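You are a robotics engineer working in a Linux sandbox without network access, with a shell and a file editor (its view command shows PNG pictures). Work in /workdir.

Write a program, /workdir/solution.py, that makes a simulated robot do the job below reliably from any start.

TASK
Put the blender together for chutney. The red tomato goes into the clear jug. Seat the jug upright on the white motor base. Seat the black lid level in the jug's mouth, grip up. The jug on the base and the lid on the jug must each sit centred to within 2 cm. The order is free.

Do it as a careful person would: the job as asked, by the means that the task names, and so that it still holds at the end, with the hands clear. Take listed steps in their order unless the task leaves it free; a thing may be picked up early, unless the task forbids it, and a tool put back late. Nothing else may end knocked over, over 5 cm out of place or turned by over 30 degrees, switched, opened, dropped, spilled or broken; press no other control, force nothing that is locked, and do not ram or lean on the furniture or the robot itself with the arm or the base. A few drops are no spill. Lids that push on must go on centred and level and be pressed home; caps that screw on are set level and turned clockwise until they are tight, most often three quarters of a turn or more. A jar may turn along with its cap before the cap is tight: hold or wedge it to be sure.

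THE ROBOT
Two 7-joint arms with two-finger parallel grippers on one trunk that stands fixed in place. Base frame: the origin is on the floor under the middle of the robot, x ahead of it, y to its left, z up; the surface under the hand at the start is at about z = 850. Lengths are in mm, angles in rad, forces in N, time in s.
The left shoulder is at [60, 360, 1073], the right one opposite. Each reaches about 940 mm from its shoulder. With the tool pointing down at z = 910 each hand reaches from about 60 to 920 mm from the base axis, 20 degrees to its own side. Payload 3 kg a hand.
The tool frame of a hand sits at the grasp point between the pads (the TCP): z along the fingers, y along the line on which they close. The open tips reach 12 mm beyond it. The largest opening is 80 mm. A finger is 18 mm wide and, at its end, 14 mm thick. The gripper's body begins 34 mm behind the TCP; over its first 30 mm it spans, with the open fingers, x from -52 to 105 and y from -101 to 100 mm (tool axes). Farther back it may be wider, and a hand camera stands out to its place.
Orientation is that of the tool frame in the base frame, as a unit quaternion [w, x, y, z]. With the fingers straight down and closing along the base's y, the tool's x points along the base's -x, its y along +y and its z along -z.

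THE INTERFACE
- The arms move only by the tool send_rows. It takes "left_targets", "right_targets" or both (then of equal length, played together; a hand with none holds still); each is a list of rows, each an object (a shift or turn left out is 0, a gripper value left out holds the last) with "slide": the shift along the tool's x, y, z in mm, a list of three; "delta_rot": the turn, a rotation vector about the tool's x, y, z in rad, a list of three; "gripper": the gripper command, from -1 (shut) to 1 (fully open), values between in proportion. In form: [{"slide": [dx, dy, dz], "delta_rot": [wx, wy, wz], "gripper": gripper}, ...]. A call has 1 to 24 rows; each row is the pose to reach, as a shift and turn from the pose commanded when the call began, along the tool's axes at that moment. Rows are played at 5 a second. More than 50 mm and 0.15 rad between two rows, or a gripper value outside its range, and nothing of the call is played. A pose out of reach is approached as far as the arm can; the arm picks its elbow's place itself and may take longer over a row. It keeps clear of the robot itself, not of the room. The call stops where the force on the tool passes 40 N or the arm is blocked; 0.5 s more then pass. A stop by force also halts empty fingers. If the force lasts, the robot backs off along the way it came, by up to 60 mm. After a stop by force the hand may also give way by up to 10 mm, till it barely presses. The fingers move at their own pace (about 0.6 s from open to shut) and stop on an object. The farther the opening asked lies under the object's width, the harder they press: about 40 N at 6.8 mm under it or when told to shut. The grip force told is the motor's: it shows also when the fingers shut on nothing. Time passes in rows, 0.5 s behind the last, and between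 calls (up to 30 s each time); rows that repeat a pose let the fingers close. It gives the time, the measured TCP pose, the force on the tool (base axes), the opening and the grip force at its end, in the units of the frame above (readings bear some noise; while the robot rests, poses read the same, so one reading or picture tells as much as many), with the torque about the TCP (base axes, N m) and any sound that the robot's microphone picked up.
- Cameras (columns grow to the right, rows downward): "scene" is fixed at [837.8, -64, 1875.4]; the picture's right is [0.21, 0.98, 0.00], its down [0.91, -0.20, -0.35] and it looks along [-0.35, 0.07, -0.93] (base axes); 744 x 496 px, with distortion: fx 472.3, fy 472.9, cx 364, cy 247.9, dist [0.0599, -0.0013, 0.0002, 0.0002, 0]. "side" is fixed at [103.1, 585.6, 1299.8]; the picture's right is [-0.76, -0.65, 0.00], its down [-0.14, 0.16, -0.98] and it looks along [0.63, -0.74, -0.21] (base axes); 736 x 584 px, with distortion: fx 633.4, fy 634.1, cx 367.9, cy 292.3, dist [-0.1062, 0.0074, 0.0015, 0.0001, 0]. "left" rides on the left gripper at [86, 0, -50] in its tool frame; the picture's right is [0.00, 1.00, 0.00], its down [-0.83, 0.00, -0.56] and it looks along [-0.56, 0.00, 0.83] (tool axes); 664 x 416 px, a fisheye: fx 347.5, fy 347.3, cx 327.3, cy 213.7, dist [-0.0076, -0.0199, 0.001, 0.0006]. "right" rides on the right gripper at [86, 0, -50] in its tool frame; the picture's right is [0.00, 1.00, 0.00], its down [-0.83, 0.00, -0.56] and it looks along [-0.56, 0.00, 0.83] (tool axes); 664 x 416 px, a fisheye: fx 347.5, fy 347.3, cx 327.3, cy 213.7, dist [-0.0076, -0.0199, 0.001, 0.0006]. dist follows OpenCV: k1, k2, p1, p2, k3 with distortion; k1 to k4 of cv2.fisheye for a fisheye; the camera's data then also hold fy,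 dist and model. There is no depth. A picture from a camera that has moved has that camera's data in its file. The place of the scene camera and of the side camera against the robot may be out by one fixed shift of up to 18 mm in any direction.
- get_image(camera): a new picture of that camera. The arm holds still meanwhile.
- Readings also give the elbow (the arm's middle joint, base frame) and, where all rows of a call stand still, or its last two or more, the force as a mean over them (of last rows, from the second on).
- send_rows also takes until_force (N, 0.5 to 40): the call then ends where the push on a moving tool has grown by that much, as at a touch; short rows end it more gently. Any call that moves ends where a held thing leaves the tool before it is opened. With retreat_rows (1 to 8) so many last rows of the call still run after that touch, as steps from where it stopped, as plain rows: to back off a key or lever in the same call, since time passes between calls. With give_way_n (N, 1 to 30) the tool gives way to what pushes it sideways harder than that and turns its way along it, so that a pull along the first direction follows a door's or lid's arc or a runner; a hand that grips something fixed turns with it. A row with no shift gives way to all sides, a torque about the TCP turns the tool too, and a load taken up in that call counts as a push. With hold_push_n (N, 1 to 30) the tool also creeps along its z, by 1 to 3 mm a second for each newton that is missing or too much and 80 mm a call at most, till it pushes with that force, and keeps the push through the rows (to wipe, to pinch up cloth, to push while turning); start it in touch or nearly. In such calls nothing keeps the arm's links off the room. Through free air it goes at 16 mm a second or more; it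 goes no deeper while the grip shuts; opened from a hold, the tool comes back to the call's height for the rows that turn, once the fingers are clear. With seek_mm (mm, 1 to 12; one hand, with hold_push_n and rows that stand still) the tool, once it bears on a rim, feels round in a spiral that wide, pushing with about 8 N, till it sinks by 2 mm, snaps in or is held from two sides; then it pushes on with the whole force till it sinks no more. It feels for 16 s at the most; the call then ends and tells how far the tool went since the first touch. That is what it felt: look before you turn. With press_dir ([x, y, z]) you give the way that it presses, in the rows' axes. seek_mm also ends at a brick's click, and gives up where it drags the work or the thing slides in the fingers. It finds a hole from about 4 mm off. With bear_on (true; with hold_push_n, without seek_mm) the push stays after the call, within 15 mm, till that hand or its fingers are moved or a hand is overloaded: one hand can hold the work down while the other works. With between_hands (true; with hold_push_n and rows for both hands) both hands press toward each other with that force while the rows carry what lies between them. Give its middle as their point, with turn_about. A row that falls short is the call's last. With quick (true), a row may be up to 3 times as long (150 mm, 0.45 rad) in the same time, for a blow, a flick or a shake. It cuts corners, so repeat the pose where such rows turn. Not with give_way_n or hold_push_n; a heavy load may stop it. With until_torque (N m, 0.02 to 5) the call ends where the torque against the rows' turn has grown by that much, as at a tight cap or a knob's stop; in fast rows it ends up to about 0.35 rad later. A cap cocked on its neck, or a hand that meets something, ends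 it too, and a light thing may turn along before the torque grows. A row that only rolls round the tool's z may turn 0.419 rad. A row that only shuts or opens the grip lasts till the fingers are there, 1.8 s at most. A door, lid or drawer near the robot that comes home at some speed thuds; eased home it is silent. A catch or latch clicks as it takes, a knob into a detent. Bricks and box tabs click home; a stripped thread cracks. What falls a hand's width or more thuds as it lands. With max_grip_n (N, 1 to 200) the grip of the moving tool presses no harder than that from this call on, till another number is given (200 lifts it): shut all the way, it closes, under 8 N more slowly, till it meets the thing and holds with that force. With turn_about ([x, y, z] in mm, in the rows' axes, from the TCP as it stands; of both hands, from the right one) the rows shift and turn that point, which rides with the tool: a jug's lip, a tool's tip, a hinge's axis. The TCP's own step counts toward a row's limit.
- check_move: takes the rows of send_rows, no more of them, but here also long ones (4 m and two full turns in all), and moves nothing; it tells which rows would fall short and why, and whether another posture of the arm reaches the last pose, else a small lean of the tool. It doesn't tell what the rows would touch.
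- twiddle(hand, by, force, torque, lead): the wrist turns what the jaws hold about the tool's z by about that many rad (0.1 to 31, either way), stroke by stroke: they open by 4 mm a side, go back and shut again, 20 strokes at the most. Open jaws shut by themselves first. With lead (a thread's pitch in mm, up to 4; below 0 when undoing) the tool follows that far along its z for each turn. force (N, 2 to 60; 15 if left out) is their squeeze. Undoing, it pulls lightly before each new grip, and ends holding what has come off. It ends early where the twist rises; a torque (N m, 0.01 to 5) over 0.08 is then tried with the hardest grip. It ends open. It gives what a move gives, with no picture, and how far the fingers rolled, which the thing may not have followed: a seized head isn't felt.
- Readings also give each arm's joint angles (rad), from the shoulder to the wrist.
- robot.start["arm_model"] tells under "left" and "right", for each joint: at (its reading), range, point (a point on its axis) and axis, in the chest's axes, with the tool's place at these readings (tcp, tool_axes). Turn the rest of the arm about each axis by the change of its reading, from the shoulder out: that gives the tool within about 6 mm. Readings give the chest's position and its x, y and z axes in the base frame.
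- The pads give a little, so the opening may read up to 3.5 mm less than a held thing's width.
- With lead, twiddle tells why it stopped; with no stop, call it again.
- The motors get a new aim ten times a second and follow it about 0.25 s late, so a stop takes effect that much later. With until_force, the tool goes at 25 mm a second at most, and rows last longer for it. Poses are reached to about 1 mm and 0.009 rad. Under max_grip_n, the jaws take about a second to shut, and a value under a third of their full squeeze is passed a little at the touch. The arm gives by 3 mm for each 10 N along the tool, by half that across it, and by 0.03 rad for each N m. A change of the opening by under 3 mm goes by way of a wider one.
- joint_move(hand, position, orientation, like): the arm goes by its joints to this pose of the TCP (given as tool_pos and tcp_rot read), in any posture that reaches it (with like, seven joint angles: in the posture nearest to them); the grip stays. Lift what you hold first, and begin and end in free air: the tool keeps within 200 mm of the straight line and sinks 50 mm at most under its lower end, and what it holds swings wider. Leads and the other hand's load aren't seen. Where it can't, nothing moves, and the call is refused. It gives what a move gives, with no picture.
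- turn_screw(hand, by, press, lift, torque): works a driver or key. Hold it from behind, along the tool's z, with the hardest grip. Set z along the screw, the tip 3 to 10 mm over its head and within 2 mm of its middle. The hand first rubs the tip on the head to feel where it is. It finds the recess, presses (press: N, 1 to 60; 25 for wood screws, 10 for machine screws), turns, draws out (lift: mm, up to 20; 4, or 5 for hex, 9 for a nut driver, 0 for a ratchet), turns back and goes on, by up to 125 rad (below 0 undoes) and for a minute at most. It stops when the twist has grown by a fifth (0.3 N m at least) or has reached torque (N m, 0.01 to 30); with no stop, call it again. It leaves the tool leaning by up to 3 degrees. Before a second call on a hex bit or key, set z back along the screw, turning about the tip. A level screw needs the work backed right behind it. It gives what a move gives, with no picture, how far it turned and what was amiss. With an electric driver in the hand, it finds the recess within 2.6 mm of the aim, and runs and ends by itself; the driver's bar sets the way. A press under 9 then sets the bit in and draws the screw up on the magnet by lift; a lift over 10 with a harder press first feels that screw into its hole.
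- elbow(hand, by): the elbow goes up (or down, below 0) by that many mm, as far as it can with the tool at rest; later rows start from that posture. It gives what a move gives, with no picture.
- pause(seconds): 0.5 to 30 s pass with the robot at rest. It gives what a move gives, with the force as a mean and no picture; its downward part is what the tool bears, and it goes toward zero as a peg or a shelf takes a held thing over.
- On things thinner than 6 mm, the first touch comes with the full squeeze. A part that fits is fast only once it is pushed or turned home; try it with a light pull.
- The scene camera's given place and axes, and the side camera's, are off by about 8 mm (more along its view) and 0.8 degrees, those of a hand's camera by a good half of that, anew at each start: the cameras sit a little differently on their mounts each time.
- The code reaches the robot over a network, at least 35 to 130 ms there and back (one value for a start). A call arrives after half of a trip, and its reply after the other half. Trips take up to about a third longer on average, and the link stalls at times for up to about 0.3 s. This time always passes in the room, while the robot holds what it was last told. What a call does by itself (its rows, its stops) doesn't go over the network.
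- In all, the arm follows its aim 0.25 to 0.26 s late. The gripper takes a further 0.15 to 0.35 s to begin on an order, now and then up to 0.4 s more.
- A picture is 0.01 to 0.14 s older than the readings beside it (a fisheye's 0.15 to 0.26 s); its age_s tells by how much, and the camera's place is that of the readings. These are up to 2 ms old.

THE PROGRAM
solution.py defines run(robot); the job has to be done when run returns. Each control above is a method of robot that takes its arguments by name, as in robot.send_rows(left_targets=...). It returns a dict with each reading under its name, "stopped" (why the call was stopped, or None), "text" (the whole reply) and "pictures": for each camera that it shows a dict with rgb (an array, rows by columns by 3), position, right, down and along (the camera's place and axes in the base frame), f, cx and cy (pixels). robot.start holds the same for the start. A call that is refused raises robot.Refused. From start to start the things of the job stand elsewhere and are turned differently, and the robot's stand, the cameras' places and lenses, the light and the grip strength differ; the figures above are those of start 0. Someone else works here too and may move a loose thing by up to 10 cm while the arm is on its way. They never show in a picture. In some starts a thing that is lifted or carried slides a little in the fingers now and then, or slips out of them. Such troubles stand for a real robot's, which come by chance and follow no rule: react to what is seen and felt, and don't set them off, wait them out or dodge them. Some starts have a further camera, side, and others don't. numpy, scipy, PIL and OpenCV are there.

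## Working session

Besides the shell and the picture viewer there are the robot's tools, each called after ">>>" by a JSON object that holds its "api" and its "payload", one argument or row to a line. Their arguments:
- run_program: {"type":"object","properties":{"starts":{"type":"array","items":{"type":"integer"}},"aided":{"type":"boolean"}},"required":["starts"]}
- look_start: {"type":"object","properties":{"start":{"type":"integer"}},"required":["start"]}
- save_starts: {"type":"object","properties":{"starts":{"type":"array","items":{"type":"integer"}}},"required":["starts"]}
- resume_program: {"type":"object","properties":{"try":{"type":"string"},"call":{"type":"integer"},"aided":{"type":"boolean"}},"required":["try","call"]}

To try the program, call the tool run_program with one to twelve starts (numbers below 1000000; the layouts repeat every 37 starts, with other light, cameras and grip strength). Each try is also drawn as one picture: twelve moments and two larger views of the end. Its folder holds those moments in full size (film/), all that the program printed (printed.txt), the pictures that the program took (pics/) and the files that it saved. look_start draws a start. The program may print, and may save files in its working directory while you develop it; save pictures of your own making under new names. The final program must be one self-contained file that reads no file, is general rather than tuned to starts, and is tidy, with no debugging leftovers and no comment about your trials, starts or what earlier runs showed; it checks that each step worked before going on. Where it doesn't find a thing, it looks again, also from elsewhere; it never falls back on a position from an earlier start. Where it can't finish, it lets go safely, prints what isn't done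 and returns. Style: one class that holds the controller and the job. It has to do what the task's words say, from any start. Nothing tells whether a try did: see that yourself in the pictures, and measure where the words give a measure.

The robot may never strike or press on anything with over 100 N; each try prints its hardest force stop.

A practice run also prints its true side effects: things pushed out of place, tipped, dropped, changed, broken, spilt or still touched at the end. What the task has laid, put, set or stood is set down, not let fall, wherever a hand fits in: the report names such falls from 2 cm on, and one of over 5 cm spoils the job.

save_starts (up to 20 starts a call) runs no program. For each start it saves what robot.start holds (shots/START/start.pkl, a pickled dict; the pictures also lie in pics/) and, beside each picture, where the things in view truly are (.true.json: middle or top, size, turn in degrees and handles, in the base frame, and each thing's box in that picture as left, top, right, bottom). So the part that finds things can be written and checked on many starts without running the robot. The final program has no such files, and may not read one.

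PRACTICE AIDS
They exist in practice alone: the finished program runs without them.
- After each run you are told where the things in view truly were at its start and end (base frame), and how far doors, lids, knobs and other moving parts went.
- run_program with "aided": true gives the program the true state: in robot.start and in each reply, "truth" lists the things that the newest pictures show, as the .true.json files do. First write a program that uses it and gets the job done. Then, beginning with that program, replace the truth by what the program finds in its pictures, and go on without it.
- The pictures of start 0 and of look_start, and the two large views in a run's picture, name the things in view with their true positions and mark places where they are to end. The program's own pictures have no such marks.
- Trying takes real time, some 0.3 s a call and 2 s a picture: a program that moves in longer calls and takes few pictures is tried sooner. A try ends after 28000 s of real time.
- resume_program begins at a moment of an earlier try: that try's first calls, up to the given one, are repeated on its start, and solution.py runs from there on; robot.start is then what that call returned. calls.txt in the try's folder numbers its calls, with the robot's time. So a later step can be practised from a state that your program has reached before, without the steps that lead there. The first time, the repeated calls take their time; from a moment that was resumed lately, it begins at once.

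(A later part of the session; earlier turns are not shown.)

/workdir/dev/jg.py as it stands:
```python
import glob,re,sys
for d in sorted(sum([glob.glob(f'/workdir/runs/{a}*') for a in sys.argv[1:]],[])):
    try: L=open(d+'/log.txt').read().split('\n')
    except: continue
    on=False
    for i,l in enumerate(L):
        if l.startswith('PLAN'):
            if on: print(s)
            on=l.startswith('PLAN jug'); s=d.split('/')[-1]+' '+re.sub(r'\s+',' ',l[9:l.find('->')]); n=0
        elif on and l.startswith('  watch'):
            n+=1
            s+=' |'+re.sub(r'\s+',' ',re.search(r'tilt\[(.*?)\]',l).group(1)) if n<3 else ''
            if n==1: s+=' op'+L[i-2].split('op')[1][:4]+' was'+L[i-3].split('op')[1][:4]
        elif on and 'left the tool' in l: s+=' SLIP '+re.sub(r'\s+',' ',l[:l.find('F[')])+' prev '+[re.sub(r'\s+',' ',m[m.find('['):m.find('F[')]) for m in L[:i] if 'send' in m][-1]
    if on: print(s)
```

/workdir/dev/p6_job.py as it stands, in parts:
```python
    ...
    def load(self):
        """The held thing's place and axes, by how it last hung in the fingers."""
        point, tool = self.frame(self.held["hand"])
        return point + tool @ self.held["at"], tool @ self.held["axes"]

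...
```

>>> {"api": "run_program", "payload": {
  "starts": [15,18,73,12,19,27],
  "aided": true
}}

```text
start 15: the program ran to its end; ended at 303 s after 162 calls; force stops 0; side effects: none; picture: runs/022_start15/film.png
truly, at the start (base frame, mm): tomato middle [782.0, 219.0, 876.0]; blender jug top [723.0, 11.0, 872.0], turned 0.0 degrees; blender jug middle [748.0, 11.0, 953.0], turned 0.0 degrees; blender's base top [938.0, -194.0, 1000.0], turned -98.0 degrees; blender lid middle [655.0, -269.0, 869.0], turned -102.0 degrees; blender jug's rim top [723.0, 11.0, 1055.0], turned 90.0 degrees
truly, at the end (base frame, mm): tomato middle [940.0, -187.0, 1048.0]; blender jug top [938.0, -194.0, 1022.0], turned 25.0 degrees; blender jug middle [960.0, -183.0, 1103.0], turned 25.0 degrees; blender's base top [938.0, -194.0, 1000.0], turned -98.0 degrees; blender lid middle [937.0, -194.0, 1212.0], turned -67.0 degrees; blender jug's rim top [938.0, -194.0, 1205.0], turned 115.0 degrees
truly, parts that move: kettle lid turns from 0 (shut) to 82 (open) degrees: -0 at the start, -0 to -0 on the way, -0 at the end; kettle switch turns from 0 (shut) to 14 (open) degrees: 0 at the start, 0 to 0 on the way, 0 at the end; timer dial turns from 0 (shut) to 355 (open) degrees: 0 at the start, 0 to 0 on the way, 0 at the end; kitchen scale tare button slides from 0 (shut) to 2 (open) mm: -0 at the start, -0 to -0 on the way, -0 at the end; blender speed dial turns from 0 (shut) to 120 (open) degrees: 0 at the start, 0 to 0 on the way, 0 at the end; blender drive turns from 0 (shut) to 180 (open) degrees: -0 at the start, -0 to -0 on the way, -0 at the end
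Setback: the fingers landed on the lid.
Setback: the fingers landed on the lid.
Setback: the fingers landed on the lid.
Setback: the fingers landed on the lid.
Setback: the fingers landed on the lid.
The blender is put together.

start 18: the program ran to its end; ended at 222 s after 82 calls; force stops 0; side effects: blender jug tipped; blender jug was dropped, not set down; picture: runs/022_start18/film.png
truly, at the start (base frame, mm): tomato middle [697.0, -339.0, 876.0]; blender jug top [422.0, -387.0, 872.0], turned -45.0 degrees; blender jug middle [439.0, -405.0, 953.0], turned -45.0 degrees; blender's base top [393.0, -697.0, 1000.0], turned -28.0 degrees; blender lid middle [287.0, -525.0, 869.0], turned 137.0 degrees; blender jug's rim top [422.0, -387.0, 1055.0], turned 45.0 degrees; blender drive middle [393.0, -697.0, 996.0], turned to -0.0 degrees (shut 0.0, open 180.0); blender plug middle [543.0, -925.0, 1160.0], turned -135.0 degrees
truly, at the end (base frame, mm): tomato middle [752.0, -285.0, 875.0]; blender jug top [518.0, -375.0, 910.0], turned -69.0 degrees; blender jug middle [602.0, -369.0, 901.0], turned -69.0 degrees; blender's base top [393.0, -697.0, 1000.0], turned -28.0 degrees; blender lid middle [287.0, -525.0, 869.0], turned 137.0 degrees; blender jug's rim top [691.0, -315.0, 920.0], turned 104.0 degrees; kettle lid middle [767.0, -506.0, 1065.0], turned to -0.0 degrees (shut 0.0, open 82.0)
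truly, parts that move: blender drive turns from 0 (shut) to 180 (open) degrees: -0 at the start, -0 to -0 on the way, -0 at the end; kettle lid turns from 0 (shut) to 82 (open) degrees: -0 at the start, -0 to -0 on the way, -0 at the end; kettle switch turns from 0 (shut) to 14 (open) degrees: 0 at the start, 0 to 0 on the way, 0 at the end; timer dial turns from 0 (shut) to 355 (open) degrees: 0 at the start, 0 to 0 on the way, 0 at the end; kitchen scale tare button slides from 0 (shut) to 2 (open) mm: -0 at the start, -0 to -0 on the way, -0 at the end; blender speed dial turns from 0 (shut) to 120 (open) degrees: 0 at the start, 0 to 0 on the way, 0 at the end
Setback: the jug slipped out of the fingers.
The jug is nowhere to be seen standing.
Not done: the tomato is not seen in its place with the jug.
Not done: the jug is not seen in its place with the base.
Not done: the lid is not seen in its place with the jug.

start 73: the program ran to its end; ended at 206 s after 112 calls; force stops 0; side effects: none; picture: runs/022_start73/film.png
truly, at the start (base frame, mm): tomato middle [679.0, -292.0, 876.0]; blender jug top [540.0, -408.0, 872.0], turned -45.0 degrees; blender jug middle [557.0, -426.0, 953.0], turned -45.0 degrees; blender's base top [420.0, -721.0, 1000.0], turned 67.0 degrees; blender lid middle [288.0, -527.0, 869.0], turned -15.0 degrees; blender jug's rim top [540.0, -408.0, 1055.0], turned 45.0 degrees; blender drive middle [420.0, -721.0, 996.0], turned to -0.1 degrees (shut 0.0, open 180.0); kettle lid middle [767.0, -506.0, 1065.0], turned to -0.0 degrees (shut 0.0, open 82.0)
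truly, at the end (base frame, mm): tomato middle [422.0, -723.0, 1048.0]; blender jug top [419.0, -721.0, 1022.0], turned -22.0 degrees; blender jug middle [442.0, -730.0, 1103.0], turned -22.0 degrees; blender's base top [420.0, -721.0, 1000.0], turned 67.0 degrees; blender lid middle [419.0, -723.0, 1212.0], turned 5.0 degrees; blender jug's rim top [419.0, -721.0, 1205.0], turned 68.0 degrees; kettle lid middle [767.0, -506.0, 1065.0], turned to -0.0 degrees (shut 0.0, open 82.0)
truly, parts that move: blender drive turns from 0 (shut) to 180 (open) degrees: -0.1 at the start, -0.1 to -0.1 on the way, -0.1 at the end; kettle lid turns from 0 (shut) to 82 (open) degrees: -0 at the start, -0 to -0 on the way, -0 at the end; blender speed dial turns from 0 (shut) to 120 (open) degrees: 0 at the start, 0 to 0 on the way, 0 at the end; kitchen scale tare button slides from 0 (shut) to 2 (open) mm: -0 at the start, -0 to -0 on the way, -0 at the end; kettle switch turns from 0 (shut) to 14 (open) degrees: 0 at the start, 0 to 0 on the way, 0 at the end; timer dial turns from 0 (shut) to 355 (open) degrees: 0 at the start, 0 to 0 on the way, 0 at the end
The blender is put together.

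start 12: the program ran to its end; ended at 204 s after 110 calls; force stops 0; side effects: none; picture: runs/022_start12/film.png
truly, at the start (base frame, mm): tomato middle [592.0, 143.0, 876.0]; blender jug top [559.0, 18.0, 872.0], turned 0.0 degrees; blender jug middle [584.0, 18.0, 953.0], turned 0.0 degrees; blender's base top [840.0, -137.0, 1000.0], turned -59.0 degrees; blender lid middle [595.0, -191.0, 869.0], turned -66.0 degrees; blender jug's rim top [559.0, 18.0, 1055.0], turned 90.0 degrees; blender drive middle [840.0, -137.0, 996.0], turned to -0.0 degrees (shut 0.0, open 180.0); kettle lid middle [901.0, 135.0, 1065.0], turned to -0.0 degrees (shut 0.0, open 82.0); kitchen scale tare button middle [594.0, 345.0, 869.0], slid to -0.0 (shut 0.0, open 2.0); blender plug middle [1038.0, -320.0, 1160.0], turned -90.0 degrees; blender speed dial middle [792.0, -58.0, 935.0], turned to 0.0 degrees (shut 0.0, open 120.0); blender cord middle [928.0, -298.0, 973.0]; blender middle [840.0, -137.0, 925.0], turned -149.0 degrees
truly, at the end (base frame, mm): tomato middle [847.0, -121.0, 1051.0]; blender jug top [840.0, -137.0, 1022.0], turned 25.0 degrees; blender jug middle [863.0, -127.0, 1103.0], turned 25.0 degrees; blender's base top [840.0, -137.0, 1000.0], turned -59.0 degrees; blender lid middle [840.0, -140.0, 1212.0], turned -36.0 degrees; blender jug's rim top [840.0, -137.0, 1205.0], turned 115.0 degrees
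truly, parts that move: blender drive turns from 0 (shut) to 180 (open) degrees: -0 at the start, -0 to -0 on the way, 0 at the end; kettle lid turns from 0 (shut) to 82 (open) degrees: -0 at the start, -0 to -0 on the way, -0 at the end; kitchen scale tare button slides from 0 (shut) to 2 (open) mm: -0 at the start, -0 to -0 on the way, -0 at the end; blender speed dial turns from 0 (shut) to 120 (open) degrees: 0 at the start, 0 to 0 on the way, 0 at the end; kettle switch turns from 0 (shut) to 14 (open) degrees: 0 at the start, 0 to 0 on the way, 0 at the end; timer dial turns from 0 (shut) to 355 (open) degrees: 0 at the start, 0 to 0 on the way, 0 at the end
The blender is put together.

start 19: the program ran to its end; ended at 251 s after 92 calls; force stops 0; side effects: blender jug tipped; picture: runs/022_start19/film.png
truly, at the start (base frame, mm): tomato middle [698.0, 184.0, 876.0]; blender jug top [674.0, -15.0, 872.0], turned 0.0 degrees; blender jug middle [699.0, -15.0, 953.0], turned 0.0 degrees; blender's base top [926.0, -214.0, 1000.0], turned 8.0 degrees; blender lid middle [569.0, -270.0, 869.0], turned -180.0 degrees; blender jug's rim top [674.0, -15.0, 1055.0], turned 90.0 degrees
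truly, at the end (base frame, mm): tomato middle [707.0, 130.0, 876.0]; blender jug top [657.0, -136.0, 910.0], turned 18.0 degrees; blender jug middle [655.0, -52.0, 901.0], turned 18.0 degrees; blender's base top [926.0, -214.0, 1000.0], turned 8.0 degrees; blender lid middle [569.0, -270.0, 869.0], turned -180.0 degrees; blender jug's rim top [606.0, 40.0, 920.0], turned -169.0 degrees
truly, parts that move: kettle lid turns from 0 (shut) to 82 (open) degrees: -0 at the start, -0 to -0 on the way, -0 at the end; kettle switch turns from 0 (shut) to 14 (open) degrees: 0 at the start, 0 to 0 on the way, 0 at the end; kitchen scale tare button slides from 0 (shut) to 2 (open) mm: -0 at the start, -0 to -0 on the way, -0 at the end; timer dial turns from 0 (shut) to 355 (open) degrees: 0 at the start, 0 to 0 on the way, 0 at the end; blender speed dial turns from 0 (shut) to 120 (open) degrees: 0 at the start, 0 to 0 on the way, 0 at the end; blender drive turns from 0 (shut) to 180 (open) degrees: -5 at the start, -5 to -5 on the way, -5 at the end
Setback: the jug slipped out of the fingers.
The jug is nowhere to be seen standing.
Not done: the tomato is not seen in its place with the jug.
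Not done: the jug is not seen in its place with the base.
Not done: the lid is not seen in its place with the jug.

start 27: the program ran to its end; ended at 195 s after 106 calls; force stops 0; side effects: none; picture: runs/022_start27/film.png
truly, at the start (base frame, mm): tomato middle [640.0, -359.0, 876.0]; blender jug top [454.0, -431.0, 872.0], turned -45.0 degrees; blender jug middle [472.0, -449.0, 953.0], turned -45.0 degrees; blender's base top [417.0, -677.0, 1000.0], turned -51.0 degrees; blender lid middle [283.0, -551.0, 869.0], turned -45.0 degrees; blender jug's rim top [454.0, -431.0, 1055.0], turned 45.0 degrees; blender drive middle [417.0, -677.0, 996.0], turned to -0.0 degrees (shut 0.0, open 180.0); blender speed dial middle [358.0, -605.0, 935.0], turned to 0.0 degrees (shut 0.0, open 120.0)
truly, at the end (base frame, mm): tomato middle [416.0, -677.0, 1048.0]; blender jug top [416.0, -676.0, 1022.0], turned -44.0 degrees; blender jug middle [434.0, -694.0, 1103.0], turned -44.0 degrees; blender's base top [417.0, -677.0, 1000.0], turned -51.0 degrees; blender lid middle [415.0, -678.0, 1212.0], turned -45.0 degrees; blender jug's rim top [416.0, -677.0, 1205.0], turned 46.0 degrees; kettle lid middle [767.0, -506.0, 1065.0], turned to -0.0 degrees (shut 0.0, open 82.0)
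truly, parts that move: blender drive turns from 0 (shut) to 180 (open) degrees: -0 at the start, -0 to -0 on the way, 0 at the end; blender speed dial turns from 0 (shut) to 120 (open) degrees: 0 at the start, 0 to 0 on the way, 0 at the end; kettle lid turns from 0 (shut) to 82 (open) degrees: -0 at the start, -0 to -0 on the way, -0 at the end; kettle switch turns from 0 (shut) to 14 (open) degrees: 0 at the start, 0 to 0 on the way, 0 at the end; kitchen scale tare button slides from 0 (shut) to 2 (open) mm: -0 at the start, -0 to -0 on the way, -0 at the end; timer dial turns from 0 (shut) to 355 (open) degrees: 0 at the start, 0 to 0 on the way, 0 at the end
The blender is put together.
```

```bash
cd /workdir; python dev/jg.py 022; for s in 18 19; do grep -A32 "PLAN jug" runs/022_start$s/log.txt | grep -v "track base\|track lid" | cut -c1-200; done
```

```text
022_start12 right cost 0.2 [ 0. 35. -2.5]  | 0. -4.6 op4.2  was2.9  | 0.1 -1.4
022_start15 right cost 1.0 [330. 49. 2.5]  |0.3 1.1 op3.0  was2.9  |0. 0.3
022_start18 right cost 0.3 [285. 25. -2.5]  |-6. -1.2 op4.6  was4.4  |-0.4 0.2 SLIP  #50 send_ r t107 [ 485. -374.5 1213.1] [-74.8 24.5 -8.7]  prev [ 485.6 -374.2 1066.6] [-74.9 24.6 -8.4] 
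022_start19 right cost 1.1 [300. 42. 2.5]  |6.5 3.7 op6.2  was4.7  |5. 3.
022_start27 right cost 0.3 [300. 25. -2.5]  |-1.9 -1.5 op5.4  was5.3  |-0.4 -0.6
022_start73 right cost 0.2 [300. 25. -2.5]  |-5. -3.6 op6.4  was5.2  |-1.5 -1.2
PLAN jug right cost 0.3 [285.   25.   -2.5] -> [305.   25.   -2.5] 3.7s
    #34 joint r t83 [ 483.6 -354.5 1259.5] [-74.8  25.1  -2.5] F[0.0, 0.1, 1.4] op80.0  
    #35 send_ r t85 [ 484.2 -355.2 1259.5] [-74.8  25.   -2.5] F[0.7, -0.4, -0.4] op44.2  
    #36 pic 11 right
  track jug right True m0.81 [ 422.2 -389.1  850. ] tilt[-0.  0.] ERR [ 0.2 -2.1  0. ] [-0.  0.]
    #37 send_ r t87 [ 487.4 -371.  1223. ] [-75.4  25.   -2.5] F[0.5, -0.7, 0.1] op44.2  
    #38 send_ r t90 [ 486.9 -372.6 1078.2] [-74.9  25.   -2.7] F[0.3, 0.3, 1.4] op44.2  
    #39 pic 12 right
  track jug right True m0.75 [ 422.1 -389.   850. ] tilt[-0.  0.] ERR [ 0.1 -2.  -0. ] [-0.  0.]
    #40 send_ r t92 [ 487.9 -371.7 1078.2] [-74.9  25.   -2.7] F[0.1, 0.2, 0.4] op44.2  
    #41 send_F r t96 [ 487.5 -370.8 1037.4] [-74.9  24.8  -2.2] F[0.2, 0.8, 0.5] op44.2  
    #42 pic 13 right
  track jug right True m0.81 [ 422.2 -388.9  850. ] tilt[-0.  0.] ERR [ 0.2 -1.9 -0. ] [-0.  0.]
    #43 send_ r t98 [ 487.7 -370.9 1037.6] [-74.7  24.8  -2.5] F[0.3, -1.1, 0.6] op4.4  
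    #44 send_ r t100 [ 486.9 -370.7 1067.1] [-75.   24.7  -2.3] F[-0.3, -0.3, -8.7] op4.6  
    #45 pic 14 right
  watch m0.88 (stay 0.32) [ 442.6 -381.1  874.7] tilt[-6.  -1.2] ERR [ 0.3 -1.9  0.5] [-0.1  0.6]
    #46 send_ r t102 [ 487.6 -374.9 1066.8] [-75.   24.7  -8.3] F[0.1, -0.6, -8.5] op4.6  
    #47 pic 15 right
  watch m0.81 (stay 0.80) [ 424.9 -390.1  880. ] tilt[-0.4  0.2] ERR [ 0.8 -2.2  1. ] [-0.1  0.5]
    #48 send_ r t104 [ 485.6 -374.2 1066.6] [-74.9  24.6  -8.4] F[-0.1, -0.2, -8.1] op4.6  
    #49 pic 16 right
  watch m0.79 (stay 0.79) [ 422.  -389.2  879.6] tilt[-0.2  0. ] ERR [ 1.  -1.3  0.6] [-0.2  0.3]
    #50 send_ r t107 [ 485.  -374.5 1213.1] [-74.8  24.5  -8.7] F[1.1, -0.3, -0.5] op0.3 stopped in row 11 (right hand): the held thing left the tool; the commanded pose is now th thud
SETBACK the jug slipped out of the fingers
    #51 send_ r t109 [ 484.9 -374.4 1213.3] [-74.8  24.5  -8.7] F[0.2, 0.0, -0.1] op35.7  
    #52 send_ r t110 [ 484.9 -374.4 1213.3] [-74.8  24.5  -8.7] F[0.0, 0.0, 0.0] op79.9  
PLAN jug right cost 1.1 [300.   42.    2.5] -> [340.   42.    2.5] 0.6s
    #32 joint r t78 [ 602.1  -25.9 1260.1] [-60.1  42.2   2.7] F[-0.3, 0.8, 0.0] op80.0  
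    #33 send_ r t80 [ 602.   -27.  1260.1] [-60.   42.    2.6] F[0.5, 0.6, 0.1] op43.9  
    #34 pic 8 right
  track jug right True m0.83 [673.4 -15.5 849.9] tilt[0. 0.] ERR [-0.6 -0.5 -0.1] [0. 0.]
    #35 send_ r t82 [ 614.5  -48.8 1229.7] [-60.2  42.    2.7] F[-0.3, -0.3, 0.0] op43.9  
    #36 send_ r t85 [ 613.   -50.4 1086.4] [-59.7  42.    2.2] F[0.7, 0.0, -0.5] op43.9  
    #37 pic 9 right
  track jug right True m0.85 [673.3 -15.3 849.9] tilt[0. 0.] ERR [-0.7 -0.3 -0.1] [0. 0.]
    #38 send_ r t87 [ 614.8  -48.2 1087.3] [-59.7  42.    2.2] F[-0.1, 0.3, 0.2] op43.9  
    #39 send_F r t91 [ 615.6  -48.3 1044.1] [-60.3  41.8   2.9] F[-0.3, 0.9, 0.5] op43.9  
    #40 pic 10 right
  track jug right True m0.82 [673.3 -15.2 849.9] tilt[0. 0.] ERR [-0.7 -0.2 -0.1] [0. 0.]
    #41 send_ r t93 [ 615.6  -48.5 1044.3] [-60.3  41.7   3. ] F[-0.3, -1.2, -0.3] op4.7  
    #42 send_ r t95 [ 615.7  -49.2 1073.9] [-60.1  41.9   2.7] F[0.2, 0.4, -9.1] op6.2  
    #43 pic 11 right
  watch m0.87 (stay 0.16) [652.2 -32.1 872.4] tilt[6.5 3.7] ERR [-0.3 -0.8  0.2] [-0.1  0.3]
    #44 send_ r t98 [ 615.   -45.1 1074.7] [-60.2  42.   10.4] F[0.6, -0.9, -8.6] op8.3  
    #45 pic 12 right
  watch m0.83 (stay 0.15) [658.4 -29.7 873.9] tilt[5. 3.] ERR [-0.5 -0.6  0.8] [-0.3  0.2]
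    #46 send_ r t101 [ 612.6  -40.3 1074.2] [-60.3  41.9  16.2] F[-0.4, 0.8, -8.4] op10.4  
    #47 pic 13 right
  watch m0.79 (stay 0.30) [658.8 -22.2 873.7] tilt[4.6 2. ] ERR [ 0.8 -0.5  0.6] [-0.4  0.1]
    #48 send_ r t103 [ 611.4  -40.8 1076.2] [-60.2  42.3  21.1] F[0.4, -0.5, -8.8] op11.6  
    #49 pic 14 right
  watch m0.77 (stay 0.77) [664.7 -18.2 877.7] tilt[2.2 0.7] ERR [0.9 0.  0.6] [-0.9  0.1]
    #50 send_ r t106 [ 611.9  -40.3 1075.9] [-59.9  42.8  23.4] F[0.8, 0.8, -8.5] op11.8  
```

View /workdir/runs/022_start18/film.png

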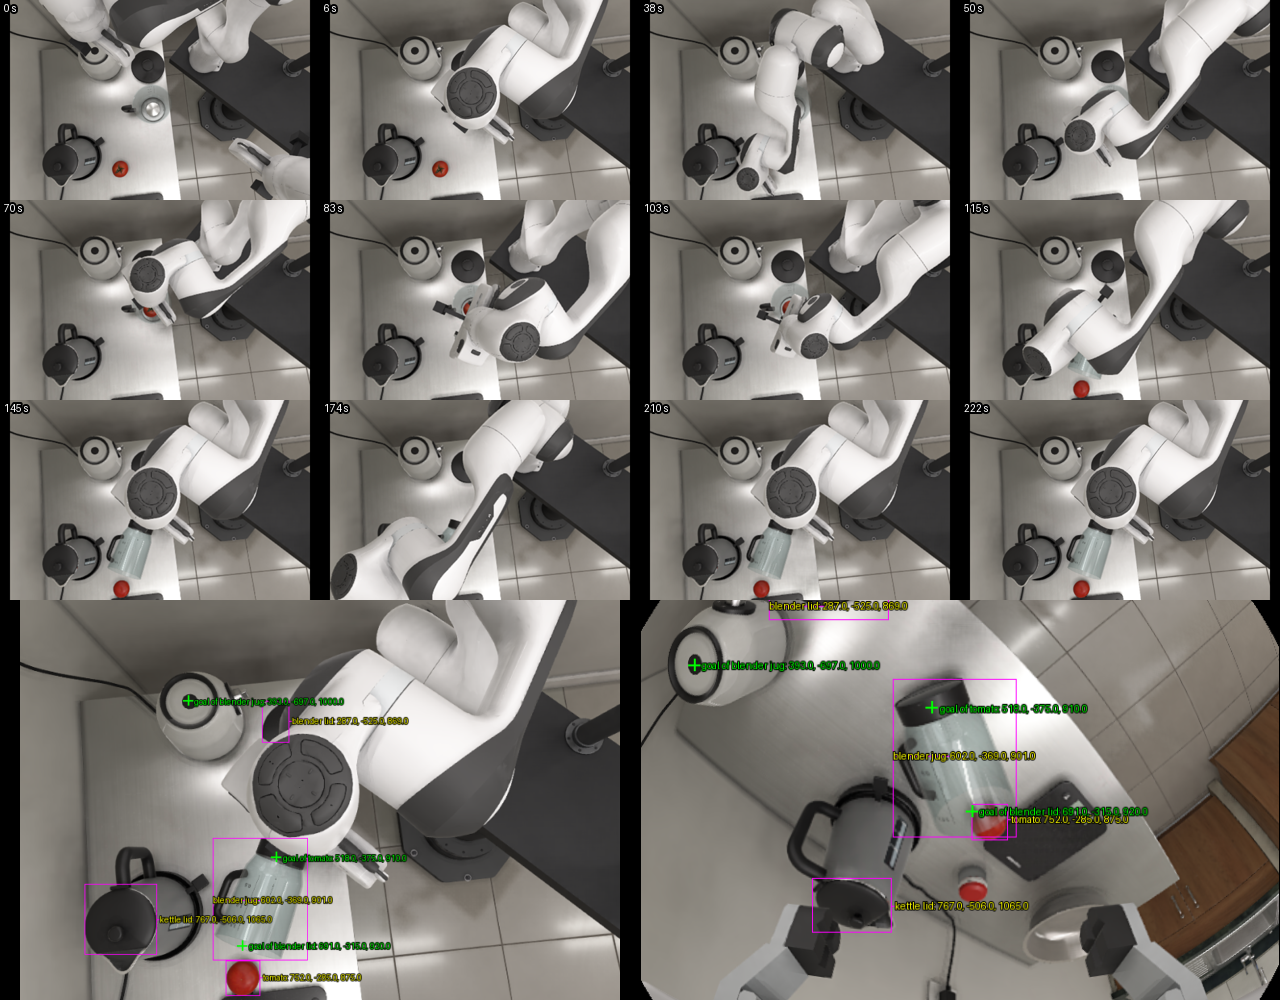

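```bash
cd /workdir; for f in $(grep -l "slipped" runs/0*/log.txt); do echo $f; grep -B6 "SETBACK.*slipped" $f | grep "send\|SETB" | tail -3 | sed 's/stopped in/ST/; s/(.*hand): the held thing left the tool; the commanded pose is now t*h*e*//' | cut -c1-170; done; ls runs | head -80 | tr '\n' ' '; ls dev/old
```

```text
runs/018_start10/log.txt
    #89 send_ r t170 [ 629.2 -233.5  921.3] [ 0.1 35.3 -0.1] F[-0.2, -0.2, -1.2] op51.3  
    #91 send_ r t173 [ 628.  -234.8 1089.1] [ 0.1 35.3 -0. ] F[-0.3, -0.3, 0.6] op0.0 ST row 10  
SETBACK the lid slipped out of the fingers
runs/019_start22/log.txt
    #108 send_ r t200 [ 598.7 -276.7  921.2] [-60.3  34.9  -0.1] F[-0.4, 0.3, -1.2] op50.2  
    #110 send_ r t203 [ 598.  -276.5 1048.7] [-60.3  34.9   0.1] F[-0.8, -0.4, 0.9] op0.0 ST row 8  
SETBACK the lid slipped out of the fingers
runs/019_start25/log.txt
    #80 send_ r t155 [ 580.8 -199.8  921.5] [-29.9  42.5  -0.1] F[0.1, -0.9, -1.5] op50.2  
    #82 send_ r t158 [ 578.  -199.8 1100. ] [-30.   42.6  -0. ] F[-0.1, -0.2, 1.3] op0.0 ST row 10  thud
SETBACK the lid slipped out of the fingers
runs/019_start30/log.txt
    #79 send_ r t151 [ 594.5 -203.   890.9] [-30.1  25.1   0.1] F[0.5, -0.4, -0.1] op50.5  
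    #80 send_ r t154 [ 594.5 -202.   921.8] [-30.1  25.1   0.1] F[0.7, -0.3, 0.4] op0.0 ST row 9  
SETBACK the lid slipped out of the fingers
runs/019_start32/log.txt
    #45 send_ r t94 [ 616.5  114.8 1067.7] [-15.5  25.4  -4.9] F[0.4, 0.2, -8.6] op5.0  
    #47 send_ r t97 [ 616.8  112.1 1199.6] [-15.3  25.5  -4.7] F[0.4, -0.7, 0.5] op0.2 ST row 9  
SETBACK the jug slipped out of the fingers
runs/019_start33/log.txt
    #49 send_ r t102 [ 627.5   98.2 1086.1] [ 15.4  25.3 -17.4] F[-0.3, 0.5, -8.4] op6.6  
    #50 send_ r t104 [ 625.9   96.8 1217.5] [ 15.1  25.8 -17.3] F[0.6, -0.4, -0.4] op0.0 ST row 9  
SETBACK the jug slipped out of the fingers
runs/021_start12/log.txt
    #40 send_ l t101 [ 510.    66.2 1086.9] [45.2 62.2 -2.5] F[0.3, 0.1, -8.6] op6.1  
    #42 send_ l t106 [ 512.7   72.9 1092.8] [ 44.5  63.7 -24.6] F[0.6, 0.6, 1.3] op0.0 ST row 19  
SETBACK the jug slipped out of the fingers
runs/021_start20/log.txt
    #50 send_ r t114 [ 559.4   40.  1078.7] [30.2 49.8 -7.4] F[-0.2, 0.3, -9.0] op4.3  
    #52 send_ r t117 [ 560.    41.  1227.9] [30.2 50.  -7.4] F[-0.3, -1.5, 0.2] op0.0 ST row 12  thud
SETBACK the jug slipped out of the fingers
runs/022_start18/log.txt
    #48 send_ r t104 [ 485.6 -374.2 1066.6] [-74.9  24.6  -8.4] F[-0.1, -0.2, -8.1] op4.6  
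    #50 send_ r t107 [ 485.  -374.5 1213.1] [-74.8  24.5  -8.7] F[1.1, -0.3, -0.5] op0.3 ST row 11  thud
SETBACK the jug slipped out of the fingers
runs/022_start19/log.txt
    #54 send_ r t115 [ 895.4 -272.3 1229.1] [-19.7  43.3  23.4] F[-0.3, -0.7, -9.3] op13.0  
    #56 send_ r t119 [ 896.9 -277.5 1219.5] [-17.6  47.4  31.6] F[-0.2, 0.0, -8.6] op15.3  
SETBACK the jug slipped out of the fingers
003_start71 005_start0 006_start0 007_start0 008_start0 009_start0 010_start15 011_start15 012_start15 013_start15 014_start15 015_start1 015_start18 015_start2 015_start3 015_start4 015_start5 016_start1 016_start4 017_start2 017_start4 017_start6 017_start7 017_start8 017_start9 018_start10 018_start11 018_start12 018_start13 018_start14 018_start16 018_start17 018_start18 018_start19 018_start20 018_start21 018_start27 019_start22 019_start23 019_start24 019_start25 019_start26 019_start28 019_start29 019_start30 019_start31 019_start32 019_start33 019_start36 020_start34 021_start0 021_start12 021_start15 021_start18 021_start20 021_start27 021_start3 021_start32 021_start34 021_start35 021_start5 021_start73 022_start12 022_start15 022_start18 022_start19 022_start27 022_start73 p1_head.py
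p2_geo.py
p3_vis.py
p4_ctl.py
p5_see.py
```

```bash
cd /workdir; python - <<'E'
import pickle,glob,numpy as np
for d in sorted(glob.glob('runs/019*')+glob.glob('runs/02[12]*')):
    try: P=pickle.load(open(d+'/pics.pkl','rb'))
    except: continue
    r=[(p['read'][p['held']['hand']+'_grip_force'],p['read'][p['held']['hand']+'_opening']) for p in P if p['held'] and p['held']['name']=='jug']
    l=[p['read'][p['held']['hand']+'_grip_force'] for p in P if p['held'] and p['held']['name']=='lid']
    if r: print(d[5:],r[0],r[-1],l[:1],end=' | ')
E
```

```text
019_start22 (24.9, 3.2) (25.4, 4.3) [24.1] | 019_start23 (43.4, 3.0) (43.0, 3.0) [43.0] | 019_start24 (39.3, 3.0) (38.8, 3.0) [38.8] | 019_start25 (29.0, 3.1) (29.1, 3.3) [29.0] | 019_start26 (30.6, 7.0) (31.0, 7.5) [30.4] | 019_start28 (41.7, 3.9) (41.4, 4.3) [41.2] | 019_start29 (36.4, 6.2) (37.9, 6.9) [37.0] | 019_start30 (26.6, 6.1) (27.0, 6.2) [26.7] | 019_start31 (29.8, 5.2) (30.3, 4.1) [29.8] | 019_start32 (35.1, 5.0) (35.4, 5.0) [] | 019_start33 (42.4, 5.2) (41.4, 5.8) [41.7] | 019_start36 (25.2, 6.1) (25.6, 6.7) [25.1] | 021_start0 (40.3, 4.4) (40.3, 4.9) [40.2] | 021_start12 (20.8, 6.1) (20.8, 6.1) [] | 021_start15 (31.8, 3.2) (31.8, 3.2) [31.5] | 021_start20 (35.3, 4.3) (34.7, 6.1) [35.0] | 021_start27 (32.2, 5.6) (32.1, 6.2) [31.6] | 021_start3 (29.1, 4.9) (28.8, 5.2) [28.7] | 021_start32 (34.5, 5.4) (34.7, 5.5) [34.9] | 021_start35 (21.7, 6.3) (22.1, 6.7) [22.3] | 021_start5 (37.7, 4.0) (38.1, 3.6) [37.9] | 022_start12 (21.1, 4.2) (21.1, 6.0) [21.0] | 022_start15 (32.0, 3.0) (31.8, 2.9) [31.8] | 022_start18 (39.9, 4.6) (39.6, 4.6) [] | 022_start19 (20.3, 6.2) (19.9, 13.0) [] | 022_start27 (32.4, 5.4) (31.9, 5.9) [32.3] | 022_start73 (20.9, 6.4) (20.9, 8.5) [20.8] | 
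```

```bash
cd /workdir/dev; ls; cat build.sh; cat p1_head.py p2_geo.py
```

```text
build.sh
cam.py
clean.py
data.py
diag.py
dims.py
e1.py
e2.py
e3.py
e4.py
jg.py
kettle_probe.py
kin.py
lg.py
lib.py
looks.py
mont.py
mounts.pkl
offplan.py
old
ov.py
p1_head.py
p2_geo.py
p3_vis.py
p4_ctl.py
p5_see.py
p6_job.py
p7_log.py
pr.sh
proto.py
pv.py
r1.py
r2.py
rp.py
sheet.py
shots.py
sm.py
sub.py
t1.py
t10.py
t11.py
t12.py
t2.py
t20.py
t21.py
t22.py
t23.py
t24.py
t25.py
t26.py
t27.py
t28.py
t3.py
t4.py
t5.py
t6.py
t7.py
t8.py
t9.py
tr.py
#!/bin/bash
cd /workdir/dev; cat p1_head.py p2_geo.py p3_vis.py p4_ctl.py p5_see.py p6_job.py > clean.py
if [ "$1" = log ]; then cat clean.py p7_log.py > ../solution.py; else cp clean.py ../solution.py; fi
if [ "$2" = noside ]; then sed -i 's/NOSIDE = False/NOSIDE = True/' ../solution.py; fi
if [ "$3" = jugfirst ]; then sed -i "s,JUGFIRST = False,JUGFIRST = True," ../solution.py; fi
python -m pyflakes clean.py 2>/dev/null; python -c "import ast;ast.parse(open('/workdir/solution.py').read())"; wc -l ../solution.py
"""Puts the blender together: tomato into the jug, jug onto the motor base, lid into the jug.

Things are found by fitting their round outlines to the pictures. The same fits tell how each
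camera sits on its mount and how a thing hangs in the fingers. Routes are chosen on the arm model.

Lengths are in mm and angles in rad, in the robot's base frame. A thing's place is the middle of
its underside, and its x axis points to its handle. A hand pose is a vector (x, y, z, yaw, lean,
roll): yaw is the side on which the hand camera stands, lean tips the fingers from straight down
toward that side, and roll tips the line on which they close.
"""
from contextlib import suppress

import cv2
import numpy as np
from scipy.spatial.transform import Rotation

X, Y, Z = UPRIGHT = np.eye(3)
DEG = np.pi / 180
COMPASS = np.stack([np.cos(np.arange(24) * 15 * DEG), np.sin(np.arange(24) * 15 * DEG)], 1)
HANDS = ("right", "left")
OTHER = dict(zip(HANDS, HANDS[::-1]))
CAMERAS = HANDS + ("scene", "side")
BYSTANDERS = ("kettle", "timer")
THINGS = ("base", "jug", "lid", "tomato") + BYSTANDERS
ROUNDS = 12
LOOKS = 9
WORST_COST = 25.0
CELL = 6.0
HOVER = 22.0
LEANS = np.array([0, 15, 25, 35, 42, 49, 54, 58]) * DEG
HAND_EYE, HAND_SIGHT = np.array([86, 0, -50]), np.array([-0.559, 0, 0.829])

# Sizes; heights count from a thing's underside.
COUNTER = 850.0
TOMATO_GRIP = 31.0
JUG_FLOOR, JUG_HEIGHT, WALL_RADIUS, WALL_TAPER = 22.0, 205.0, 67.5, 2.5 * DEG
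BASE_HEIGHT = 150.0
LID_TOP, LID_PLUG = 25.0, 12.0

# The steps in their order. Each thing goes on a support, at a height, within some play, and is set
# down with a press. The fingers go round it at about a lean (steepest at most) and an opening,
# squeeze, and then read within widths.
STEPS = {
    "tomato": dict(support="jug", height=JUG_FLOOR, play=35, press=0,
                   lean=0, steepest=58 * DEG, opening=80, squeeze=15, widths=(45, 72)),
    "jug": dict(support="base", height=BASE_HEIGHT, play=9, press=2,
                lean=30 * DEG, steepest=49 * DEG, opening=44, squeeze=200, widths=(1, 14)),
    "lid": dict(support="jug", height=JUG_HEIGHT - LID_PLUG, play=9, press=12,
                lean=15 * DEG, steepest=58 * DEG, opening=80, squeeze=200, widths=(42, 58)),
}

# Upright cylinders that cover each thing: (offset toward its handle, radius, height).
COLUMNS = {
    "base": [(0, 104, 110), (0, 76, 132), (0, 58, 156)],
    "lid": [(0, 74, 26), (0, 28, 40)],
    "jug": [(0, 72, 206), (100, 20, 188)],
    "tomato": [(0, 34, 60)],
    "kettle": [(0, 92, 60), (0, 78, 222), (-15, 20, 246), (112, 26, 206), (-62, 22, 215)],
    "timer": [(0, 34, 62)],
}

# Spheres (x, y, z, radius) that cover a carried thing, in its own frame.
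LOADS = {
    "lid": np.array([(*60 * way, 13, 13) for way in COMPASS[::2]]),
    "jug": np.array([(*44 * way, 9, 9) for way in COMPASS[::3]]
                    + [(0, 0, 85, 64), (0, 0, 150, 70), (108, 0, 100, 13), (108, 0, 165, 13)]),
    "tomato": np.array([(0, 0, 28, 30)]),
}

# The radius within which a carried thing hides the room.
SHADOWS = {"lid": 76, "jug": 58, "tomato": 38}

# The parts by whose outlines a thing is known: (picture layer, contrast, kind, shape).
GLASS = ("tint", 0.025, "outside", [(69.8, 203.2), (60.3, 46)])
OUTLINES = {
    "base": [("dark", 0.5, "outside", [(55.1, 156), (55.1, 147.5)]),
             ("dark", 0.5, "inside", [(52.2, 155.7), (46.2, 148.1)]),
             ("dark", 0.5, "outside", [(14.6, 148.1)])],
    "lid": [("dark", 0.5, "outside", [(73.3, 19.5), (73.3, 11.6)])],
    "jug": [("dark", 0.25, "outside", [(51.3, 27.5), (51.3, 0)]), GLASS],
    "seated jug": [("dark", 0.25, "outside", [(51.3, 27.5), (55.1, 6), (55.1, -2.5)]), GLASS],
    "tomato": [("red", 0.25, "outside", [(20, 47), (29, 36), (31.5, 26), (29, 15), (20, 5)])],
    "kettle": [("dark", 0.3, "outside", [(57, 210)]),
               ("dark", 0.3, "outside", [(57, 210), (88, 14), (88, 0)])],
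    "timer": [("red", 0.25, "outside", [(21, 55), (26, 50), (26, 42)])],
}
HANDLES = {
    "jug": [("dark", 0.25, "tube", [(r, z, 8.6) for r, z in (
        (75.5, 74.7), (99.3, 85.1), (107.6, 98.8), (107.9, 130), (107.8, 161.5), (100.4, 174.3), (82, 177.3))])],
    "kettle": [("dark", 0.3, "tube", [(r, z, 10.5) for r, z in (
        (85, 51), (115, 58), (124, 85), (121, 130), (119, 170), (100, 192), (70, 193))])],
}

# The least share of a thing's outlines that must fit, and how far (as a share) its sizes may be out.
MATCHES = {"base": 0.6, "lid": 0.65, "jug": 0.42, "seated jug": 0.6, "tomato": 0.55, "kettle": 0.35, "timer": 0.55}
ROUGHNESS = {"base": 0.003, "lid": 0.003, "jug": 0.006, "tomato": 0.025, "kettle": 0.03, "timer": 0.03}


def require(condition, setback):
    if not condition:
        raise RuntimeError(setback)


# ---------------------------------------------------------------- poses and arm geometry

def wrap(angle):
    return (angle + np.pi) % (2 * np.pi) - np.pi


def unit(vectors):
    return vectors / np.linalg.norm(vectors, axis=-1, keepdims=True)


def heading(angle):
    """Level unit vectors at these angles."""
    return np.stack([np.cos(angle), np.sin(angle), np.zeros_like(angle, float)], -1)


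def turn(axis, angle):
    """Rotation matrices about one unit axis, for any array of angles."""
    k = np.cross(np.eye(3), axis)
    angle = np.asarray(angle, float)[..., None, None]
    return np.eye(3) + np.sin(angle) * k + (1 - np.cos(angle)) * (k @ k)


def make_pose(point, yaw, lean=0.0, roll=0.0):
    point = np.asarray(point, float)
    return np.stack(np.broadcast_arrays(*np.moveaxis(point, -1, 0), yaw, lean, roll), -1)


def shifted(pose, shift):
    shift = np.asarray(shift, float)
    return pose + np.concatenate([shift, np.zeros_like(shift)], -1)


def at_height(pose, z):
    return shifted(pose, (z - pose[..., 2:3]) * Z)


def tool_axes(pose):
    """The tool's axes, as the columns of a matrix."""
    return turn(Z, pose[..., 3]) @ turn(X, pose[..., 5]) @ turn(Y, -pose[..., 4]) * [1, -1, -1]


def pose_of(point, axes):
    roll = np.arcsin(np.clip(-axes[2, 1], -1, 1))
    yaw = np.arctan2(axes[0, 1], -axes[1, 1])
    fingers = (turn(Z, yaw) @ turn(X, roll)).T @ axes[:, 2]
    return make_pose(point, yaw, np.arctan2(fingers[0], -fingers[2]), roll)


def righting(axes):
    """The least turn that sets a thing with these axes upright."""
    return Rotation.from_quat([*np.cross(axes[:, 2], Z), 1 + axes[2, 2]])


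def finger_depth(lean, overhang):
    """How far the TCP can go under a rim before the gripper's body, overhanging so far, meets it."""
    return 34 * np.cos(lean) - overhang * np.sin(lean)


def shunning(yaws, tried):
    """A cost on yaws near those already tried."""
    return np.exp(-(wrap(yaws[:, None] - np.array(tried)) / (30 * DEG)) ** 2).sum(1)


def forward(arm, joints):
    """TCP, tool axes, joint points and joint axes for a batch of postures."""
    rot, shift = np.tile(np.eye(3), (len(joints), 1, 1)), np.zeros((len(joints), 3))
    points, axes = [], []
    for k, (point, axis) in enumerate(zip(arm["points"], arm["axes"])):
        points.append(rot @ point + shift)
        axes.append(rot @ axis)
        rot = rot @ turn(axis, joints[:, k] - arm["at"][k])
        shift = points[-1] - rot @ point
    return rot @ arm["tcp"] + shift, rot @ arm["tool"], np.stack(points, 1), np.stack(axes, 1)


def follow(arm, joints, point, axes, steps):
    """Moves postures to tool poses by the least joint motion, as the arm's own control does."""
    for _ in range(steps):
        tcp, tool, points, joint_axes = forward(arm, joints)
        jacobian = np.concatenate([np.cross(joint_axes, tcp[:, None] - points) / 1000, joint_axes], 2)
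        twist = Rotation.from_matrix(axes @ tool.transpose(0, 2, 1)).as_rotvec()
        error = np.concatenate([(point - tcp) / 1000, twist], 1)
        normal = jacobian.transpose(0, 2, 1) @ jacobian + 1e-4 * np.eye(6)
        step = (jacobian @ np.linalg.solve(normal, error[..., None]))[..., 0]
        step /= np.maximum(1, np.abs(step).max(1, keepdims=True) / 0.5)
        joints = np.clip(joints + step, arm["low"], arm["high"])
    return joints


# Spheres (x, y, z, radius) in the tool frame: open fingers, body, cameras, wrist.
FINGER_SPHERES = 4
HAND_SPHERES = np.array(
    [[0, side * y, z, r] for side in (-1, 1) for y, z, r in ((46, 0, 11), (54, -22, 12))]
    + [[0, y, z, r] for y in (-80, -40, 0, 40, 80) for z, r in ((-54, 20), (-78, 28))]
    + [[94, 0, -62, 25], [58, 0, -88, 13], [-46, 0, -70, 22], [0, 0, -130, 48], [0, 0, -200, 52],
       [0, 0, -245, 50], [-40, 40, -132, 34], [40, -40, -132, 34]], float)
WAITING_SPHERES = ((0, 55, -55, 68), (0, -55, -55, 68), (70, 0, -70, 60), (0, 0, -150, 85), (0, 0, -260, 85))
FINGER_MASK = ((7, 4, 14), (9, -8, 14), (14, -20, 14), (24, -30, 16), (34, -40, 18))
ARM_RADII = np.array([65, 65, 64, 64, 62, 60, 48, 48, 58, 58.0])


def body_spheres(arm, joints, load=None):
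    """Centres and radii of spheres that cover hand and arm, then those of the load."""
    tcp, tool, points, axes = forward(arm, joints)
    elbow, wrist = points[:, 3], points[:, 4]
    forearm = axes[:, 4] * np.sign(np.sum(axes[:, 4] * (wrist - elbow), 1, keepdims=True))
    links = [points[:, 2], (points[:, 1] + points[:, 2]) / 2, elbow + 35 * axes[:, 3],
             elbow - 35 * axes[:, 3], wrist - 330 * forearm, wrist - 230 * forearm]
    links += [wrist - back * forearm + side * axes[:, 5]
              for back, side in ((110, 45), (110, -45), (0, 50), (0, -50))]
    to_base = tool.transpose(0, 2, 1)
    centres = [tcp[:, None] + HAND_SPHERES[:, :3] @ to_base, np.stack(links, 1)]
    radii = [HAND_SPHERES[:, 3], ARM_RADII]
    if load is not None:
        centres.append(tcp[:, None] + load[..., :3] @ to_base)
        radii.append(load[0, :, 3])
    return np.concatenate(centres, 1), np.concatenate(radii)


def clearance(centres, radii, columns):
    """Least gap between spheres and upright cylinders (x, y, radius, top), for each cylinder."""
    beside = np.hypot(centres[..., 0, None] - columns[:, 0], centres[..., 1, None] - columns[:, 1])
    beside, above = beside - columns[:, 2], centres[..., 2, None] - columns[:, 3]
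    gap = np.hypot(np.maximum(beside, 0), np.maximum(above, 0)) + np.minimum(np.maximum(beside, above), 0)
    return (gap - radii[:, None]).min(1)


def grid(*values):
    """All combinations of the values, as flat arrays."""
    return [g.ravel() for g in np.meshgrid(*[np.asarray(v, float) for v in values], indexing="ij")]
```

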